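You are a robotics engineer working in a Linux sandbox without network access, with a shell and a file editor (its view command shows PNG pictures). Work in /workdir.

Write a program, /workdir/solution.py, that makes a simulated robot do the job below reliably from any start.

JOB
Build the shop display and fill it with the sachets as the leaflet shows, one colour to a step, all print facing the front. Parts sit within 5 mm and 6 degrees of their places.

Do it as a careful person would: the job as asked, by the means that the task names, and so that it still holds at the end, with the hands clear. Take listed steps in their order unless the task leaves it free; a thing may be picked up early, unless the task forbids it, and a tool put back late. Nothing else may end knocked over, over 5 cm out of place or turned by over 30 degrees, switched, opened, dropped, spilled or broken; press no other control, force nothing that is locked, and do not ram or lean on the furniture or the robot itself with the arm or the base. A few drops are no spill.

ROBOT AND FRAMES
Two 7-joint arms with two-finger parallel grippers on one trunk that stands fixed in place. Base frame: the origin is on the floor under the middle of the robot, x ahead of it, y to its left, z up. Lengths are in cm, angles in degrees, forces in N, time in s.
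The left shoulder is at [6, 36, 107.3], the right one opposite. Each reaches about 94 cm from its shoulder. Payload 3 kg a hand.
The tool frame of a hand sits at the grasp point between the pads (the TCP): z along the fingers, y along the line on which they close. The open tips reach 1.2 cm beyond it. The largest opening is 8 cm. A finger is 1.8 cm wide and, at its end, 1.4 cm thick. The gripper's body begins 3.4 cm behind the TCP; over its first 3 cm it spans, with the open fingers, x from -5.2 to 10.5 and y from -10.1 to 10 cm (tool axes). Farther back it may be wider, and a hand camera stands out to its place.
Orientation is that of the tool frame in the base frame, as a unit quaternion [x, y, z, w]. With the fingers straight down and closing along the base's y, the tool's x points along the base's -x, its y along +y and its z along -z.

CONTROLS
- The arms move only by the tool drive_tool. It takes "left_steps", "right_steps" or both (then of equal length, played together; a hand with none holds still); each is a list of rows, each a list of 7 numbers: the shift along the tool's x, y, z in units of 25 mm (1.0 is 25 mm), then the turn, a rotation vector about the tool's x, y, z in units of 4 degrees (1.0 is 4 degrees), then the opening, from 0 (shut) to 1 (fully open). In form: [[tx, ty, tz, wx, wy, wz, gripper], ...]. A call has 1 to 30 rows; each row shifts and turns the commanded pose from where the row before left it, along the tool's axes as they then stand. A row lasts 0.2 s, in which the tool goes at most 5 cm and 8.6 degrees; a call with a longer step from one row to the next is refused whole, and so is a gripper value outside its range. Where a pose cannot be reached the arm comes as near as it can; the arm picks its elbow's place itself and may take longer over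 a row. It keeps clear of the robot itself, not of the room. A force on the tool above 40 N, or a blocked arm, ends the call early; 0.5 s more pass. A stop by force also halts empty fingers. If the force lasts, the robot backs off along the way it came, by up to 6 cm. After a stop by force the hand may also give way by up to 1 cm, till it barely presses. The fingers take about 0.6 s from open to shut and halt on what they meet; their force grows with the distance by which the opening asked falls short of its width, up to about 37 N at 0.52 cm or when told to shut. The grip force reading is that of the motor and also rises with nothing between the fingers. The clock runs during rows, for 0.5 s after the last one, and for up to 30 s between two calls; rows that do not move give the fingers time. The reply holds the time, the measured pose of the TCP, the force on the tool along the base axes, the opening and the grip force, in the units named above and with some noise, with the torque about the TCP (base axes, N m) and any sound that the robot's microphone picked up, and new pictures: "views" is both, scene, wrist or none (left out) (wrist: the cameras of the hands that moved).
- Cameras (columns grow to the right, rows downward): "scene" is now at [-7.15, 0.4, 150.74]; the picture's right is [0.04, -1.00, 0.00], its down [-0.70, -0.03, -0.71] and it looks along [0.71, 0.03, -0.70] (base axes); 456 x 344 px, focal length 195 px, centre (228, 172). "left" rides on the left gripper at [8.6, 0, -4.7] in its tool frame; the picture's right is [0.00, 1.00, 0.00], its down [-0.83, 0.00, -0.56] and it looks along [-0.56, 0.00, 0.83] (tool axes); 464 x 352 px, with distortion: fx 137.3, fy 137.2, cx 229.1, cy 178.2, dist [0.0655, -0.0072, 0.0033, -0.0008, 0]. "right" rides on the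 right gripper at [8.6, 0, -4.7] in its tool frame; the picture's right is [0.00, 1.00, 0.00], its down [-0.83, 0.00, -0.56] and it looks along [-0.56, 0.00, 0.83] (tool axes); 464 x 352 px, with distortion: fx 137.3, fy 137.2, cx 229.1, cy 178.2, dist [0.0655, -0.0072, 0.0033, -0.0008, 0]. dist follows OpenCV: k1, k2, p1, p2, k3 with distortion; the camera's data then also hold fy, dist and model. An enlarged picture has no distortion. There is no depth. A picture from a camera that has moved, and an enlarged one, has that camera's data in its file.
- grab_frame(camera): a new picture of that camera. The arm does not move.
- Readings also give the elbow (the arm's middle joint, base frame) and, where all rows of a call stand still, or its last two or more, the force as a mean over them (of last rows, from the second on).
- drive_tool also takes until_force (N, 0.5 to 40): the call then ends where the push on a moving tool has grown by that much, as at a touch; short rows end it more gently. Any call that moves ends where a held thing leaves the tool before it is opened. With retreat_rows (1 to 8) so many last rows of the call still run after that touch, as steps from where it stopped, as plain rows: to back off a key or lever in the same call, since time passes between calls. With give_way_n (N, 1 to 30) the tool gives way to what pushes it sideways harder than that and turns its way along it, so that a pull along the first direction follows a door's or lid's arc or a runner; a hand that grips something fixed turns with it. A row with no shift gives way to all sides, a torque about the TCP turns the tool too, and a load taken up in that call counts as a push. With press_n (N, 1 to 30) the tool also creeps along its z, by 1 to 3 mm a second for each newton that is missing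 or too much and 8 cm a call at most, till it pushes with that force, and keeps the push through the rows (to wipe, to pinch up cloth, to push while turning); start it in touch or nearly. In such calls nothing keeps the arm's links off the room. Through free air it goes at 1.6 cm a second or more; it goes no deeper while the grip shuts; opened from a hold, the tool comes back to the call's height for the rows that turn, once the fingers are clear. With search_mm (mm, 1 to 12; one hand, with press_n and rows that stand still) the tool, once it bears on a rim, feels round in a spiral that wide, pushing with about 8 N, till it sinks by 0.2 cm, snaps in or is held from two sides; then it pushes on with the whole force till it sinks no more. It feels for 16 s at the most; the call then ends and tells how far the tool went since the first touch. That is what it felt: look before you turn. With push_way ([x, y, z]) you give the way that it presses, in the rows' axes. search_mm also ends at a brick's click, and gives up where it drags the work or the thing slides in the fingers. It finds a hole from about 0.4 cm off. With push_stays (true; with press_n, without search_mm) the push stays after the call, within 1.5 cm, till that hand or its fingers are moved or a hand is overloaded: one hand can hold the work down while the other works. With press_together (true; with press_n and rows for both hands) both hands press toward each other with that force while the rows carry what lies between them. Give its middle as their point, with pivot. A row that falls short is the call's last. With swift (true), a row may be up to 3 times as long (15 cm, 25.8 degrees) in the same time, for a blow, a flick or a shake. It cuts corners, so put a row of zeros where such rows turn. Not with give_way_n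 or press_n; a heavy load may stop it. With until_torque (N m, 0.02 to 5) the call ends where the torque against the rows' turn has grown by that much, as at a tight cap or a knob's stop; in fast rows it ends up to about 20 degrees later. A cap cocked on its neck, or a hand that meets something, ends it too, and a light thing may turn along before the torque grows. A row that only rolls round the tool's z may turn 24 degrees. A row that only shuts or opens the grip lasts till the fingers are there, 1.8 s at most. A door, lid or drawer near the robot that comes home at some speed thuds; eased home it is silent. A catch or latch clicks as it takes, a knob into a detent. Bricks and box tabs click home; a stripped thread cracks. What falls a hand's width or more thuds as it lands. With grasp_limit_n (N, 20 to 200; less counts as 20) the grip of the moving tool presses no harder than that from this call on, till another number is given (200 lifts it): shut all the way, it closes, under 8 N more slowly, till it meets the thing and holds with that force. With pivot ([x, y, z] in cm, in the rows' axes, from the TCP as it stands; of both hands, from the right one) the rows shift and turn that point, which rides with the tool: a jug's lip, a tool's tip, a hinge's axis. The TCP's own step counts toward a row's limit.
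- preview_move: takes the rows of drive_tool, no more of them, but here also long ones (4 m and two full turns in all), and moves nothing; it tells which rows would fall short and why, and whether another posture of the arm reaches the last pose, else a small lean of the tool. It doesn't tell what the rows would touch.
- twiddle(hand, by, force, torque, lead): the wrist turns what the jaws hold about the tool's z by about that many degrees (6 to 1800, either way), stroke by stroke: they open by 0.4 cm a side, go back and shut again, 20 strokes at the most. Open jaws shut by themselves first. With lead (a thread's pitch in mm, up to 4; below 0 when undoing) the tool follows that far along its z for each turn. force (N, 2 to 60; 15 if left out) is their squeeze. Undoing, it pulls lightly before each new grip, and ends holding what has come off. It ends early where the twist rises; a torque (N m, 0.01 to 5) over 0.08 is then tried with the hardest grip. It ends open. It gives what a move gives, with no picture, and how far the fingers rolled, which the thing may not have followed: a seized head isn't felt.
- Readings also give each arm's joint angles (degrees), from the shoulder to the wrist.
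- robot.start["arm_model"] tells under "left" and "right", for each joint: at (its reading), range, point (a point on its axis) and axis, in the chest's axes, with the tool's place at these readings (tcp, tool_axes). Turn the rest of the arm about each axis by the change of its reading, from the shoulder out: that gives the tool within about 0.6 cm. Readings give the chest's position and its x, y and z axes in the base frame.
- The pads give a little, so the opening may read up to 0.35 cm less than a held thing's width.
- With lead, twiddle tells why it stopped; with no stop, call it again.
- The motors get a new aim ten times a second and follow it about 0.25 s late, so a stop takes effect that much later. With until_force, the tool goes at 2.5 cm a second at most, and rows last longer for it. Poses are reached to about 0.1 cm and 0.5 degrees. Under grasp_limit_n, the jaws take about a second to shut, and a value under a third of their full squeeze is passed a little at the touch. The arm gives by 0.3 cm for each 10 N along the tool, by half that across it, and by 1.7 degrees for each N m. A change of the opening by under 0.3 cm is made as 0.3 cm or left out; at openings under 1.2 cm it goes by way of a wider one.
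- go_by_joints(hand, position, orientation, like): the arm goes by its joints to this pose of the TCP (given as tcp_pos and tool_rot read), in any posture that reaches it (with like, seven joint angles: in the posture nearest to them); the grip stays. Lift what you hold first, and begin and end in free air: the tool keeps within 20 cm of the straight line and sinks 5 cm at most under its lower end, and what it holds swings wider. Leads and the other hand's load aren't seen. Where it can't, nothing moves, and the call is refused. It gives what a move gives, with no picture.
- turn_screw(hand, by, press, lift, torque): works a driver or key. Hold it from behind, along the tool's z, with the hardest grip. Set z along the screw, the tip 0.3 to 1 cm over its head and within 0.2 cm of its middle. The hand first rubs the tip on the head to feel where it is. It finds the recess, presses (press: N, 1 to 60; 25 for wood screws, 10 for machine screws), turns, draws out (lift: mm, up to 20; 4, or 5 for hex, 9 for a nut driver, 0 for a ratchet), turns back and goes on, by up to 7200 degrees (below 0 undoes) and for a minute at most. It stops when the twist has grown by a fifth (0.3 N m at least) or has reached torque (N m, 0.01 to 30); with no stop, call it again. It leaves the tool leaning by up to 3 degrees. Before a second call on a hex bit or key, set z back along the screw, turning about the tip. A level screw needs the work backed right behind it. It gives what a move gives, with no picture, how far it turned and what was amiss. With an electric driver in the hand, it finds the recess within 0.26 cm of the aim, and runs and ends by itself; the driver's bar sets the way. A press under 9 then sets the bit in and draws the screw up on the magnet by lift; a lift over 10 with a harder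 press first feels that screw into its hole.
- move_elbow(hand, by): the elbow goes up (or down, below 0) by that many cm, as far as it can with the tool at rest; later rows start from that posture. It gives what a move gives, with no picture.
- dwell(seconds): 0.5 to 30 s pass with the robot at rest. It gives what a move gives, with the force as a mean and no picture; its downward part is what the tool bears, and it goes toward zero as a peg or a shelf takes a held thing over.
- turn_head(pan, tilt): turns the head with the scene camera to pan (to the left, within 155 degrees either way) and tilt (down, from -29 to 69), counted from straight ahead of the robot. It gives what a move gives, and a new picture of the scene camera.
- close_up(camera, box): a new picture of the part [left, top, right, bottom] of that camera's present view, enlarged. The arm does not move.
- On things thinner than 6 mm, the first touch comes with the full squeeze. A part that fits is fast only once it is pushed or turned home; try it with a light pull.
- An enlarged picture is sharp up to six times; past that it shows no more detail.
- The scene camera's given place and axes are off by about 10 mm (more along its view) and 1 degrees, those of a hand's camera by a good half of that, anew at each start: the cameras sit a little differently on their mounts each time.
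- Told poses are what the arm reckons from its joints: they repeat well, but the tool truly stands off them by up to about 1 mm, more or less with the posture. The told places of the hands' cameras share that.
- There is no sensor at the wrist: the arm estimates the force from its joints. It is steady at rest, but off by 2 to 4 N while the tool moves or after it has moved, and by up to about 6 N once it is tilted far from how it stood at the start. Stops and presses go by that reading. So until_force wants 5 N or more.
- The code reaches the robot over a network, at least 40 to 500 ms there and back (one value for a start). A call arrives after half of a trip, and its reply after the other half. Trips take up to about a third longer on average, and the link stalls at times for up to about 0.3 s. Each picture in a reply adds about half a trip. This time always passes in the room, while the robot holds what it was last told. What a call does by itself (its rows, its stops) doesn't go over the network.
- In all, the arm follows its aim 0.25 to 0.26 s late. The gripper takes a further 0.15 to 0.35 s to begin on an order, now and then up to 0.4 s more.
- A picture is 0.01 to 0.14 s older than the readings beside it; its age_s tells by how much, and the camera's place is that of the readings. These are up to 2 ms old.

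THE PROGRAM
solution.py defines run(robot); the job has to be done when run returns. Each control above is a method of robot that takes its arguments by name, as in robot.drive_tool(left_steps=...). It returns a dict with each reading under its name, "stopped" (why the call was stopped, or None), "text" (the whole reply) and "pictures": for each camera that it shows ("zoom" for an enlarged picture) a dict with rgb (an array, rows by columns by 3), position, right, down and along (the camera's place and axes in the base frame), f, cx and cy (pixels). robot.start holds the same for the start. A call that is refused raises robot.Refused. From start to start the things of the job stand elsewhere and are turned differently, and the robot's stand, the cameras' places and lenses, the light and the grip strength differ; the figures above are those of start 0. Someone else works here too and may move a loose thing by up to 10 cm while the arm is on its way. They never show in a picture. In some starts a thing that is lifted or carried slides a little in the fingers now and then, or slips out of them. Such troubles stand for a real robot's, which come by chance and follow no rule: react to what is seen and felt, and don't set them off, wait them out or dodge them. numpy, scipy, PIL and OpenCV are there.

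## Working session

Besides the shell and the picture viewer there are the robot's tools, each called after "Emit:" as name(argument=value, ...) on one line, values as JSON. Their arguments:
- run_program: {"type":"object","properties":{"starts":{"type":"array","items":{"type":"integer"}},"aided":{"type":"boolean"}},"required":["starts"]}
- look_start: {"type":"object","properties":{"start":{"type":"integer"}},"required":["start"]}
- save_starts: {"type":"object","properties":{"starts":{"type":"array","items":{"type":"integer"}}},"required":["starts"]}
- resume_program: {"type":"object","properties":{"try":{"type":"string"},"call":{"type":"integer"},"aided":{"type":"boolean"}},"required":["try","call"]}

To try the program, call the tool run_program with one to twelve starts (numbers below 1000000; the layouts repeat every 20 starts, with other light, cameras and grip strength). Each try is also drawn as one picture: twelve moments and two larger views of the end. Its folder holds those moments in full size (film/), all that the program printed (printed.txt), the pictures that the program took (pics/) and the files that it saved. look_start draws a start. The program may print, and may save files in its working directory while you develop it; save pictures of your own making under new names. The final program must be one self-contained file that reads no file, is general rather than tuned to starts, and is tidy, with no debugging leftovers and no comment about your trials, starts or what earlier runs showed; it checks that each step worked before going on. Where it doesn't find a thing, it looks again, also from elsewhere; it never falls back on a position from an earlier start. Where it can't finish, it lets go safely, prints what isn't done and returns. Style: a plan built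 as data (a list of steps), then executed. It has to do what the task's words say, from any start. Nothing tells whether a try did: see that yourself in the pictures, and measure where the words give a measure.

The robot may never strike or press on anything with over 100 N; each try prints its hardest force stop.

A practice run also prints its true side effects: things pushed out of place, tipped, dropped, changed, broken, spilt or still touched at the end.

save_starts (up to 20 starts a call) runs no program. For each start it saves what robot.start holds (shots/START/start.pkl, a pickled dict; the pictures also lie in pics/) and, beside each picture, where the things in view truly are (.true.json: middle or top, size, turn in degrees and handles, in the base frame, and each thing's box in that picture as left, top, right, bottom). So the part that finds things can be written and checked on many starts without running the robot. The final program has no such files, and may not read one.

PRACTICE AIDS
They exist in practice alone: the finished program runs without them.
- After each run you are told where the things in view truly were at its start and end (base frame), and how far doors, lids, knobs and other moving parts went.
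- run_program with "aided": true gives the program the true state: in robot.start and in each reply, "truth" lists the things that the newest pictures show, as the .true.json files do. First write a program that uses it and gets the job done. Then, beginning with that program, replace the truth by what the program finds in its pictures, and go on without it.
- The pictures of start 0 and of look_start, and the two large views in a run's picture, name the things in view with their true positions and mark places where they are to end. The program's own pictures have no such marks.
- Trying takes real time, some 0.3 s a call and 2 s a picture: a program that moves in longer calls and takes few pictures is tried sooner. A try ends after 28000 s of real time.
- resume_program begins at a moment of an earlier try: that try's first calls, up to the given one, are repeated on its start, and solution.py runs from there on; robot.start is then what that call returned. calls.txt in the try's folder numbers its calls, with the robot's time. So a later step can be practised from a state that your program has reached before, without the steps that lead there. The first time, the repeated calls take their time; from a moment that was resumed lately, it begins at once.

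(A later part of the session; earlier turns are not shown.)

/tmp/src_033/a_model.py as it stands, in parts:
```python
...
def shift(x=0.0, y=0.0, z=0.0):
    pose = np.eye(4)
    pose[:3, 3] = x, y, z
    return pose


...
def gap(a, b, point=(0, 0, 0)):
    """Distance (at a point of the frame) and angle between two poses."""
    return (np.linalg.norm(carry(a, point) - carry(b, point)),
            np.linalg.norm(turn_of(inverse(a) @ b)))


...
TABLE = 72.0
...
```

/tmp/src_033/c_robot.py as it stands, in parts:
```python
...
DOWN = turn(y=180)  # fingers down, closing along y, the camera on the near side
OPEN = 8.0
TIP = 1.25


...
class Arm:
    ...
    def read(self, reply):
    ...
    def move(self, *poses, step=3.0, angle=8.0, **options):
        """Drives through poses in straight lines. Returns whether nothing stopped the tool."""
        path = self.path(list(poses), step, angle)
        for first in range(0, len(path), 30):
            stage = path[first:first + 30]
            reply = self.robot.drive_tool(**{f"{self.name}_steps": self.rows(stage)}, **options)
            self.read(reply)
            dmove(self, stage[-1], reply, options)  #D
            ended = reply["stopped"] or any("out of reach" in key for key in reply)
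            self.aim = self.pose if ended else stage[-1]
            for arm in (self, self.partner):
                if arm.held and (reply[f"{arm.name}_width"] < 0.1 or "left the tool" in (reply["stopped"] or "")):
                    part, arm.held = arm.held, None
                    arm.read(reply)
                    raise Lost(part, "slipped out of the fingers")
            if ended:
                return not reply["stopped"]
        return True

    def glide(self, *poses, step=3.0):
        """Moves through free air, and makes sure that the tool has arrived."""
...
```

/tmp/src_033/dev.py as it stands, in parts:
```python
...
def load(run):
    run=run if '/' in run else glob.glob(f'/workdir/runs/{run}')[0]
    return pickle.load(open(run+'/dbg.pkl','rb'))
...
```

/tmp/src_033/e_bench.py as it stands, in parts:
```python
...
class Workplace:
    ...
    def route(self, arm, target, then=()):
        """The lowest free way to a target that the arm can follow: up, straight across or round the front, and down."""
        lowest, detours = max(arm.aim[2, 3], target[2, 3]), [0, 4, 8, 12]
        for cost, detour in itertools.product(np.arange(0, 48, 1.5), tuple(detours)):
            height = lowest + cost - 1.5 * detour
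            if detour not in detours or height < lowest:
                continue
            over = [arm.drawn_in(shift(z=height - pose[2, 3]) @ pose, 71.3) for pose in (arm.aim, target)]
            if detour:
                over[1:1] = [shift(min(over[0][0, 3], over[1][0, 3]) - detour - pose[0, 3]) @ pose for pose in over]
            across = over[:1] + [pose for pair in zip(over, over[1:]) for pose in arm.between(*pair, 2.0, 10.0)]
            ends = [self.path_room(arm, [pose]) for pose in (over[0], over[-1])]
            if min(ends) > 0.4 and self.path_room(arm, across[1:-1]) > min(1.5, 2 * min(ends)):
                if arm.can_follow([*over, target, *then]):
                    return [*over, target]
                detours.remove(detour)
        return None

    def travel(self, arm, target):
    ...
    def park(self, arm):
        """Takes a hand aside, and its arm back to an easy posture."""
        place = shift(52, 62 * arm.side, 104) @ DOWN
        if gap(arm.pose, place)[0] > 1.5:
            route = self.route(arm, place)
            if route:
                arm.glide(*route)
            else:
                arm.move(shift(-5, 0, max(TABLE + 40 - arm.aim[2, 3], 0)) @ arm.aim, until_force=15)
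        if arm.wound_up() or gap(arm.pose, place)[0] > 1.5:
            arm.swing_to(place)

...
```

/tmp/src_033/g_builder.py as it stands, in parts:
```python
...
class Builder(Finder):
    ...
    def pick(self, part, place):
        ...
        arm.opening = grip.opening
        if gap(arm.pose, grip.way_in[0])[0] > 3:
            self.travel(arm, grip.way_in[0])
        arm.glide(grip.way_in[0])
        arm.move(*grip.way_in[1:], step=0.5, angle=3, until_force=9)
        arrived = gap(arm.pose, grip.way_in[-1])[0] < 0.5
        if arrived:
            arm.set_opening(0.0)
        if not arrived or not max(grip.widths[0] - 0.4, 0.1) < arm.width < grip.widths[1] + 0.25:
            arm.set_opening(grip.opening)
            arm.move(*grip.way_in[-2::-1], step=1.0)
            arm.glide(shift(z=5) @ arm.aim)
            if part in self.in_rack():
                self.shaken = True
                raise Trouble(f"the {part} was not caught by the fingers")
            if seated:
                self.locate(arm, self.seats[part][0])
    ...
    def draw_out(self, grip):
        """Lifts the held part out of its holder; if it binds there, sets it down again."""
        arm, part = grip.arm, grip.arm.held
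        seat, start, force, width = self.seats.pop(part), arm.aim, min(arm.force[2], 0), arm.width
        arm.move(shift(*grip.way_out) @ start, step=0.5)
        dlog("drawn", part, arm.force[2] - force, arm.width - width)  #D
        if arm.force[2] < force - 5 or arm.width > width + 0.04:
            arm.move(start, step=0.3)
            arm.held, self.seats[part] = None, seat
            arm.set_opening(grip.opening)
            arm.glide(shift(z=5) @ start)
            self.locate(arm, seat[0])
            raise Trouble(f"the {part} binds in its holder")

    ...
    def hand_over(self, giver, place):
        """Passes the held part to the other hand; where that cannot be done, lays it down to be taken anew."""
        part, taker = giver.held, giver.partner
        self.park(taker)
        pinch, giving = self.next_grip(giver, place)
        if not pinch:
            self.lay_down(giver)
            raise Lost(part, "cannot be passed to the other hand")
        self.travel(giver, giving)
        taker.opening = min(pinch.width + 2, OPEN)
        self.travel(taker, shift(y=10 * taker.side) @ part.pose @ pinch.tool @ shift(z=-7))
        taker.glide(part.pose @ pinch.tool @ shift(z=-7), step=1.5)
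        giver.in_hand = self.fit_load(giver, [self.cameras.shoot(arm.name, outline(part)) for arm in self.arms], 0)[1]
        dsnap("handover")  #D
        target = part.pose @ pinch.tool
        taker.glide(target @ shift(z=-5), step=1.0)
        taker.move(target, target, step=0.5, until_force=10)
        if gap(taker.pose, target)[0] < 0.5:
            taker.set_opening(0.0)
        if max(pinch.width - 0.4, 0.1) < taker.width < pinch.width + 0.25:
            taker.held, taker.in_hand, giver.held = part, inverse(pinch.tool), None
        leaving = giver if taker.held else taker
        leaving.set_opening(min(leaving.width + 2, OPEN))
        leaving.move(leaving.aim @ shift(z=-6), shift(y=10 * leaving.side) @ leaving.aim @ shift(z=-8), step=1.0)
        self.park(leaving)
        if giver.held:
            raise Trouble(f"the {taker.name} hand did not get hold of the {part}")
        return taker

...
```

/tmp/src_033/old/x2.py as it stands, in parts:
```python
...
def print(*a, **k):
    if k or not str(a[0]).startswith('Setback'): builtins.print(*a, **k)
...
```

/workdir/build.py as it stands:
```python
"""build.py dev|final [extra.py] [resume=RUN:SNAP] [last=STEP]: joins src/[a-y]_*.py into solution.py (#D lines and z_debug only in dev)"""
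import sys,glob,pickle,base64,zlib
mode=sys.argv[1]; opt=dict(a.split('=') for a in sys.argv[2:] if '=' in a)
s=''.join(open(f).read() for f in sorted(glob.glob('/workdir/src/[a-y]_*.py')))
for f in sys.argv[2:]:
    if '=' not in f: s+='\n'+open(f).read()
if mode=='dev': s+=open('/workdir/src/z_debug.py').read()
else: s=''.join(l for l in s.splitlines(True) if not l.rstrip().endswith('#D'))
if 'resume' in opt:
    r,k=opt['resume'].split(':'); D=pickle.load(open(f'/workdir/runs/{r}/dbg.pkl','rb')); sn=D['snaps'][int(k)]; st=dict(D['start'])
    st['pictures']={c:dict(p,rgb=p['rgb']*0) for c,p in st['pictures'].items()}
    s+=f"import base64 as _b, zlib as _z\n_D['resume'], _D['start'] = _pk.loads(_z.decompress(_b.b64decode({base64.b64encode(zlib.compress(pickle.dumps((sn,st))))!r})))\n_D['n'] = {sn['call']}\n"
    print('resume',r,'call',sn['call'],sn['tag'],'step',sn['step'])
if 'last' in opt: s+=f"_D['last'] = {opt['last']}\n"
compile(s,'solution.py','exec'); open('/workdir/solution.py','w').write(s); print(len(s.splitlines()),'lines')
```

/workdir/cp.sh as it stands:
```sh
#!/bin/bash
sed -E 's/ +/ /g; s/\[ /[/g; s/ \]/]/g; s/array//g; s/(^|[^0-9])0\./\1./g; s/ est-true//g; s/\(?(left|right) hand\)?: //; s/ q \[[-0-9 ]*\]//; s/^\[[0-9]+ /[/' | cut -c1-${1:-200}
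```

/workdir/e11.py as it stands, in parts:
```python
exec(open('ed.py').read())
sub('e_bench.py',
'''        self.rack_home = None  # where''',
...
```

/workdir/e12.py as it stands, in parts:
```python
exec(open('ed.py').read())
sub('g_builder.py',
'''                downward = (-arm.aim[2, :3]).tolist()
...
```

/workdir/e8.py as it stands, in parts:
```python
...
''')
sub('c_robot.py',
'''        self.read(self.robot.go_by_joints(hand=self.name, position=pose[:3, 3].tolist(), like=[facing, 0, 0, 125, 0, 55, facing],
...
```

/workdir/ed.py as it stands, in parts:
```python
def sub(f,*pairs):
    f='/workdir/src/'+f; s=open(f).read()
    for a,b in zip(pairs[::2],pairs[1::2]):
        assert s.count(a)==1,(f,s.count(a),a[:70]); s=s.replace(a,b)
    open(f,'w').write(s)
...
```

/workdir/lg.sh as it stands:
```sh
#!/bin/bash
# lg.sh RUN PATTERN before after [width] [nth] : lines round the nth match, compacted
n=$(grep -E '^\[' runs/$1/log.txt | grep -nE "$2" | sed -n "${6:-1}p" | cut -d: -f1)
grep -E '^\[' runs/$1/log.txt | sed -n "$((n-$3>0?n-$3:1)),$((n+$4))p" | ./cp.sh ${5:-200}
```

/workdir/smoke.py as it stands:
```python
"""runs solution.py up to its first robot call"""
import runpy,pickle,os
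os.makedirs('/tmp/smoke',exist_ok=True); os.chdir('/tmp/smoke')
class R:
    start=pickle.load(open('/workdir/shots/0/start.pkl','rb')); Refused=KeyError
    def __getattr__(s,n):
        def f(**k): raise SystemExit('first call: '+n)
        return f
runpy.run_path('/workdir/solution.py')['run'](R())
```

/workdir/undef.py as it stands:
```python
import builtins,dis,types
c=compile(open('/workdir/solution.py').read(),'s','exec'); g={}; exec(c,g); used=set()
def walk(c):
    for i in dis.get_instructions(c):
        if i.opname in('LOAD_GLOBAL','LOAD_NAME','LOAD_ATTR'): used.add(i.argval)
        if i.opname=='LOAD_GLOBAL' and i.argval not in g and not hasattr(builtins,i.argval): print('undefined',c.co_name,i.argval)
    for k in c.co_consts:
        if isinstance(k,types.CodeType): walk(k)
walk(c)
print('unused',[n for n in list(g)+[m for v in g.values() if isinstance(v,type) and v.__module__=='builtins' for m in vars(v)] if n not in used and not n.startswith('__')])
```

```bash
cd /workdir && grep -E ' c(6[7-9][0-9]|7[0-4][0-9]|75[0-3]) ' runs/033_start206/log.txt | grep -E "mv|unwound" | sed -E 's/ +/ /g; s/err.*F/F/' | cut -c1-150 | tail -62; python3 - <<'E'
import pickle
s=pickle.load(open('/workdir/shots/0/start.pkl','rb'))
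print(s['arm_model']['left']['range'])
E
```

```text
[1123 c670 s122] mv r [ 64.4 -25.41 74.1 ] F [-5. -1.7 -0.7] w 1.8 q [ 9 40 0 114 -1 25 12]
[1125 c671 s122] mv r [ 64.4 -25.41 74.1 ] F [-2.1 0.6 -1.6] w 2.98 q [ 9 40 0 114 -1 25 12]
[1126 c672 s122] mv r [ 63.9 -25.41 77.1 ] F [-1.2 -0.8 0.2] w 2.98 q [ 9 35 0 117 -1 26 12]
[1129 c674 s122] mv r [ 62.77 -16.4 99.69] F [-1.6 -0.4 1.5] w 7.97 q [ 15 9 4 121 -6 40 25]
[1132 c677 s124] mv r [39.31 -7.59 98.57] F [-1.9 -1.3 0.6] w 7.97 q [ 33 -18 9 159 18 19 -26]
[1133 c678 s124] mv r [39.31 -7.59 98.57] F [-3. -0.6 -1. ] w 7.97 q [ 33 -17 8 158 18 20 -26]
[1138 c680 s124] mv l [62.52 37.58 80.4 ] F [0. 0.8 1.9] w 8.0 q [-13 29 8 135 -16 -6 1]
[1139 c682 s125] mv l [62.5 37.59 80.4 ] F [0. 0.8 1.8] w 8.0 q [-13 29 8 135 -16 -6 1]
[1142 c683 s125] mv l [62.49 37.6 75.9 ] F [1.1 0.6 1.9] w 8.0 q [-10 36 4 132 -15 -11 1]
[1144 c684 s125] mv l [62.49 37.6 75.9 ] F [1.1 0.5 1.8] w 6.97 q [-10 36 4 132 -15 -11 1]
[1146 c685 s125] mv l [62.49 37.6 79.1 ] F [ 4. 1.5 -0.6] w 6.97 q [-12 31 6 134 -16 -8 1]
[1153 c687 s125] mv l [43.38 15.36 78.56] F [0.5 0.5 3. ] w 6.97 q [ -54 57 70 149 -115 55 106]
[1157 c690 s126] mv l [43.52 15.25 77.88] F [ 1. -0.6 2.3] w 6.97 q [ -49 56 69 148 -112 60 106]
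[1159 c691 s126] mv l [43.56 15.27 76.55] F [0.5 0.4 2.9] w 6.97 q [ -48 56 68 147 -113 60 106] STOP row 6 (left hand): touch
[1160 c692 s126] mv l [43.43 15.21 78.53] F [ 0.6 0. -0.7] w 6.97 q [ -49 55 70 148 -111 60 105]
[1161 c693 s126] mv l [43.52 15.34 78.55] F [ 2.6 -1. -0.2] w 6.97 q [ -53 56 69 149 -115 55 106]
[1164 c696 s127] mv l [43.52 15.26 77.89] F [1.9 1.2 1.9] w 6.97 q [ -48 55 69 147 -112 60 106]
[1171 c697 s127] mv l [43.49 15.35 76.53] F [1.3 0.5 0.1] w 6.97 q [ -50 58 66 147 -119 55 107]
[1172 c698 s127] mv l [43.49 15.35 75.63] F [ 1.3 -0.2 1.8] w 6.97 q [ -50 59 64 147 -120 55 108] STOP row 4 (left hand): touch
[1174 c699 s127] mv l [43.63 15.32 75.85] F [ 0.9 -0.8 1.4] w 7.97 q [ -50 59 64 147 -120 55 108]
[1175 c700 s127] mv l [43.63 15.32 78.85] F [ 1. 0.6 -1.4] w 7.97 q [ -53 56 69 149 -115 54 106]
[1176 c701 s127] mv l [43.63 15.32 82.85] F [2.1 0.1 1.6] w 7.97 q [ -58 53 77 151 -108 54 102]
[1183 c705 s129] mv r [ 52. -62. 104.] F [-1.5 -0.9 -0.5] w 7.97 q [ -6 -1 -23 124 0 56 -29]
[1189 c707 s129] mv l [ 52. 62. 104.] F [ 1.4 -0.5 0. ] w 7.97 q [-107 72 105 119 -67 94 14]
[1193 c708 s129] unwound left [-38.9 -1.5 9.3 125. 0.3 56.3 -29.7]
[1197 c710 s129] mv r [ 38.63 -15.47 102.57] F [-1.9 -0.5 0.3] w 7.97 q [ 30 -33 0 163 17 34 -42]
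[1201 c712 s129] mv l [63.82 48.55 80.4 ] F [1.5 0.2 2.4] w 7.97 q [-29 32 18 130 18 -3 -42]
[1202 c714 s130] mv l [63.88 48.52 80.4 ] F [1.3 0.8 1.1] w 7.97 q [-28 32 18 129 18 -2 -41]
[1205 c715 s130] mv l [63.9 48.49 75.9 ] F [1.2 2.2 2.1] w 7.97 q [-29 39 18 127 17 -6 -42]
[1207 c716 s130] mv l [63.9 48.49 75.9 ] F [0.6 2.6 1.3] w 6.97 q [-29 39 18 127 17 -6 -42]
[1208 c717 s130] mv l [63.9 48.49 79.1 ] F [0.2 0. 0.3] w 6.97 q [-28 34 17 129 18 -3 -41]
[1218 c719 s130] mv l [41.68 5.36 79.1 ] F [0.4 0.6 0.7] w 6.97 q [ 72 34 -17 122 140 -16 -82]
[1219 c720 s130] mv l [43.68 5.36 78.55] F [2.3 0.5 1.8] w 6.97 q [ 68 36 -15 119 139 -16 -84]
[1223 c723 s131] mv l [43.83 5.29 77.84] F [ 0.8 -0.1 1.1] w 6.97 q [ 66 40 -12 114 138 -22 -84]
[1227 c724 s131] mv l [43.87 5.36 76.5 ] F [1.3 0.8 0.4] w 6.97 q [ 70 39 -16 118 137 -14 -80]
[1228 c725 s131] mv l [43.87 5.36 75.6 ] F [ 1.3 2.5 10.7] w 6.97 q [ 70 40 -17 118 137 -13 -79]
[1231 c726 s131] mv l [43.87 5.36 75.6 ] F [1.9 1.1 2.8] w 7.97 q [ 70 40 -17 118 137 -13 -79]
[1232 c727 s131] mv l [43.87 5.36 78.6 ] F [ 0.7 0.6 -1. ] w 7.97 q [ 67 36 -14 119 136 -16 -80]
[1233 c728 s131] mv l [43.87 5.36 82.6 ] F [1.8 1.2 0.8] w 7.97 q [ 62 30 -9 120 136 -21 -83]
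[1240 c736 s133] mv r [ 52. -62. 104.] F [-2.2 -1.6 -0.6] w 1.77 q [ -7 -1 -22 124 0 56 -29]
[1246 c745 s134] mv l [ 38.87 5.36 112. ] F [2.7 0.4 1.6] w 7.97 q [ 83 16 -35 119 164 -32 -115] EXTRA {'left hand out of reach, approached as far as 
[1251 c746 s134] unwound left [-19.1 -1.3 -10.3 125. -0.5 56.3 -29.2]
[1255 c748 s134] mv l [41.54 28.88 98.4 ] F [1.4 1.2 2.4] w 7.97 q [ 11 -31 -3 167 24 31 -62]
[1262 c750 s134] mv r [47.96 10.38 93.76] F [-2.4 -1.1 0.1] w 1.77 q [ 29 23 20 109 -10 49 53]
[1263 c751 s134] mv r [47.96 10.38 91.2 ] F [-0.8 -0.9 1.2] w 1.77 q [ 29 25 19 109 -11 46 54]
[[-164.0, 164.0], [-99.0, 99.0], [-164.0, 164.0], [6.0, 174.0], [-164.0, 164.0], [-33.0, 179.0], [-209.0, 119.0]]
```

```bash
cd /workdir && cat > /tmp/e.py <<'E'
exec(open('/workdir/ed.py').read())
sub('c_robot.py','''OPEN = 8.0
''','''OPEN = 8.0
EMPTY = 0.05  # under this opening nothing is between the fingers
''','''reply[f"{arm.name}_width"] < 0.1 or''','''reply[f"{arm.name}_width"] < EMPTY or''')
sub('g_builder.py','max(grip.widths[0] - 0.4, 0.1)','max(grip.widths[0] - 0.4, EMPTY)','max(pinch.width - 0.4, 0.1)','max(pinch.width - 0.4, EMPTY)','arm.width > width + 0.04','arm.width > width + 0.055')
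sub('e_bench.py','''            route = self.route(arm, place)
            if route:
                arm.glide(*route)
            else:
                arm.move(shift(-5, 0, max(TABLE + 40 - arm.aim[2, 3], 0)) @ arm.aim, until_force=15)
''','''            route = self.route(arm, place) or self.route(arm, shift(y=50 * arm.side - arm.aim[1, 3]) @ arm.aim)
            if route:
                arm.glide(*route)
        if gap(arm.pose, place)[0] > 1.5:
            arm.move(shift(-5, 0, max(TABLE + 40 - arm.aim[2, 3], 0)) @ arm.aim, until_force=15)
''')
E
python3 /tmp/e.py; grep -n "0\.1\b" src/c_robot.py src/g_builder.py | grep -i width; python3 build.py dev resume=033_start206:132; python3 undef.py
```

```text
resume 033_start206 call 730 step step 34
2135 lines
unused []
```

```bash
cd /workdir && cat > /tmp/e.py <<'E'
exec(open('/workdir/ed.py').read())
sub('e_bench.py','''shift(y=50 * arm.side - arm.aim[1, 3]) @ arm.aim)
''','''shift(y=50 * arm.side - arm.aim[1, 3]) @ arm.aim)[:-1]
''','''                detours.remove(detour)
        return None
''','''                detours.remove(detour)
        return []
''')
E
python3 /tmp/e.py; python3 build.py dev resume=033_start206:132; python3 undef.py
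```

```text
resume 033_start206 call 730 step step 34
2135 lines
unused []
```

Emit:
resume_program(try="033_start206", call=730, aided=true)

```text
start 206: the program ran to its end; ended at 1724 s after 271 calls; force stops 0; side effects: none; picture: runs/034_start206/film.png
truly, at the start (base frame, cm): display base middle [75.5, 12.1, 73.0], turned -89.0 degrees; stepped side middle [70.3, -25.4, 79.0], turned -90.0 degrees; stepped side middle [70.3, -29.8, 79.0], turned -90.0 degrees; pocket rail middle [79.5, 51.1, 74.0], turned -7.0 degrees; pocket rail middle [78.9, 46.1, 74.0], turned -7.0 degrees; pocket rail middle [78.2, 41.2, 74.0], turned -7.0 degrees; pocket rail middle [77.6, 36.2, 74.0], turned -7.0 degrees; pocket rail middle [76.9, 31.2, 74.0], turned -7.0 degrees; moringa sachet middle [72.3, -16.5, 77.8], turned -90.0 degrees; moringa sachet middle [65.1, -7.1, 77.8], turned -90.0 degrees; roselle sachet middle [75.9, -16.5, 77.8], turned -90.0 degrees; roselle sachet middle [68.7, -7.1, 77.8], turned -90.0 degrees; lemongrass sachet middle [61.5, -7.1, 77.8], turned -90.0 degrees; lemongrass sachet middle [68.7, -16.5, 77.8], turned -90.0 degrees; blue pea sachet middle [65.1, -16.5, 77.8], turned -90.0 degrees; blue pea sachet middle [75.9, -7.1, 77.8], turned -90.0 degrees
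truly, at the end (base frame, cm): display base middle [53.8, 10.6, 73.0], turned -89.0 degrees; stepped side middle [55.0, 20.5, 79.0], turned -89.0 degrees; stepped side middle [55.5, 0.7, 79.0], turned -89.0 degrees; pocket rail middle [59.9, 10.5, 82.4], turned -88.0 degrees; pocket rail middle [78.8, 46.0, 74.0], turned -7.0 degrees; pocket rail middle [53.9, 10.4, 79.2], turned -88.0 degrees; pocket rail middle [50.9, 10.4, 77.6], turned -88.0 degrees; pocket rail middle [47.9, 10.3, 76.0], turned -88.0 degrees; moringa sachet middle [48.2, 5.6, 80.5], turned -88.0 degrees; moringa sachet middle [48.0, 15.0, 80.5], turned -88.0 degrees; roselle sachet middle [51.3, 5.7, 82.0], turned -88.0 degrees; roselle sachet middle [51.0, 15.1, 82.0], turned -88.0 degrees; lemongrass sachet middle [53.5, 15.2, 83.6], turned -88.0 degrees; lemongrass sachet middle [53.7, 5.6, 83.6], turned -88.0 degrees; blue pea sachet middle [55.7, 5.3, 79.1], turned -88.0 degrees; blue pea sachet middle [55.4, 15.3, 79.1], turned -88.0 degrees
Setback: the left hand finds no way.
Setback: the sachets of step 4 lean too far.
Setback: the sachets of step 4 lean too far.
Setback: the sachets of step 4 lean too far.
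Setback: the sachets of step 4 lean too far.
Setback: the sachets of step 4 lean too far.
Setback: the sachets of step 4 lean too far.
Setback: the sachets of step 4 lean too far.
Not done: straighten the blue sachets
```

```bash
cd /workdir && ./lg.sh 034_start206 TROUBLE 0 22 170 1; grep "\] tops" runs/034_start206/log.txt | head -4 | ./cp.sh 120
```

```text
[c743 s1] TROUBLE the left hand finds no way
[c744 s2] preview {'left hand would fall short': 'row 2, 3, 4, 5, 6 (row 2: joint 5, 6 at its end (1 is at the shoulder); short by 9.3 cm and .0 degrees; another posture 
[c745 s2] preview {'left hand would fall short': 'row 2, 3, 4, 5, 6, 7, 8 (row 2: joint 5, 6 at its end (1 is at the shoulder); short by 9.3 cm and .0 degrees; another po
[c746 s2] preview {'left hand would fall short': 'row 2, 3, 4, 5, 6, 7, 8 (row 2: joint 5, 6 at its end (1 is at the shoulder); short by 9.3 cm and .0 degrees; another po
[c747 s2] preview {'left hand would fall short': 'row 2, 3, 4, 5, 6, 7, 8, 9 (row 2: joint 5, 6 at its end (1 is at the shoulder); short by 9.3 cm and .0 degrees; another
[c748 s2] preview {'every row is in reach': ''}
[c749 s2] mv l [43.87 50. 82.6] err [.02 .09 -.08] .3 F [1.7 . 1.7] w 7.97
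[c750 s2] mv l [38.88 50.03 112.] err [.04 -.04 .06] .2 F [2.5 1.3 .5] w 7.97
[c751 s2] unwound left [-31.2 -1.4 1.7 125. -.1 56.3 -29.2]
[c751 s2] watch 52 38
[c752 s2] preview {'every row is in reach': ''}
[c753 s2] mv l [41.54 28.88 98.4] err [-.14 .07 .08] .4 F [1.6 3.2 1.3] w 7.97
[c754 s2] preview {'every row is in reach': ''}
[c755 s2] mv r [47.96 10.38 93.76] err [-.06 . -.16] .5 F [-2.6 -.3 1.2] w 1.77
[c756 s2] mv r [47.96 10.38 91.2] err [-.03 . -.22] .5 F [-2.5 -2.2 -.7] w 1.77
[c758 s2] follow base [.88] [.03 -.01 . . . .48] <base [.03 -.05 .] yaw -89.0 tilt 0>
[c758 s2] let go [-.02 .04 . -.01 -.3 -.06] [88, 83] [.95, .98] <sachet [.11 -.02 .08] yaw -88.0 tilt 3> <base [-. .01 .] yaw -89.0 tilt 0>
[c758 s3] let go [-. . . -. .02 -.02] [48, 44] [.97, .99] <sachet [-.04 .03 .07] yaw -88.0 tilt 4> <base [-.01 .03 .] yaw -89.0 tilt 0>
[c758 s3] tops [-.55 -.59] ['<sachet [.1 -.01 .09] yaw -88.0 tilt 3>', '<sachet [-.04 .03 .07] yaw -88.0 tilt 4>']
[c759 s3] preview {'every row is in reach': ''}
[c760 s3] mv r [44.92 10.28 88.85] err [-. -.03 -.09] .4 F [-1. .9 1.] w 7.97
[c761 s3] mv r [44.92 10.28 85.85] err [.01 -.03 -.15] .4 F [-1. .2 1.7] w 7.97
[c762 s3] mv r [46.77 10.33 85.85] err [-. -.05 -.17] .4 F [-1.9 -1. .2] w 7.97
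[c758 s3] tops [-.55 -.59] ['<sachet [.1 -.01 .09] yaw -88.0 tilt 3>', '<sachet [-.04 .03 .07] yaw -88.0 tilt 4>']
[c767 s4] tops [.43 .42] ['<sachet [.07 -.01 .] yaw -88.0 tilt 2>', '<sachet [.02 .03 -.02] yaw -88.0 tilt 2>']
[c771 s6] tops [-.52 -.47] ['<sachet [.06 .04 .11] yaw -88.0 tilt 3>', '<sachet [.03 .04 .08] yaw -88.0 tilt 2>']
[c780 s7] tops [.4 .49] ['<sachet [.04 -.07 .12] yaw -88.0 tilt 3>', '<sachet [.11 .04 .07] yaw -88.0 tilt 3>']
```

```bash
cd /workdir && python3 build.py final && python3 smoke.py && python3 undef.py && awk 'length>120' solution.py | wc -l && grep -nE "#D|dlog|dsnap|truth|open\(" solution.py; cp solution.py /tmp/solution_035.py; rm -rf /tmp/src_035; cp -r src /tmp/src_035
```

```text
2018 lines
first call: preview_move
```

```bash
cd /workdir && python3 undef.py; awk 'length>120' solution.py | wc -l; grep -nE "#D|dlog|dsnap|truth|open\(" solution.py; echo checked
```

```text
unused ['run']
0
checked
```

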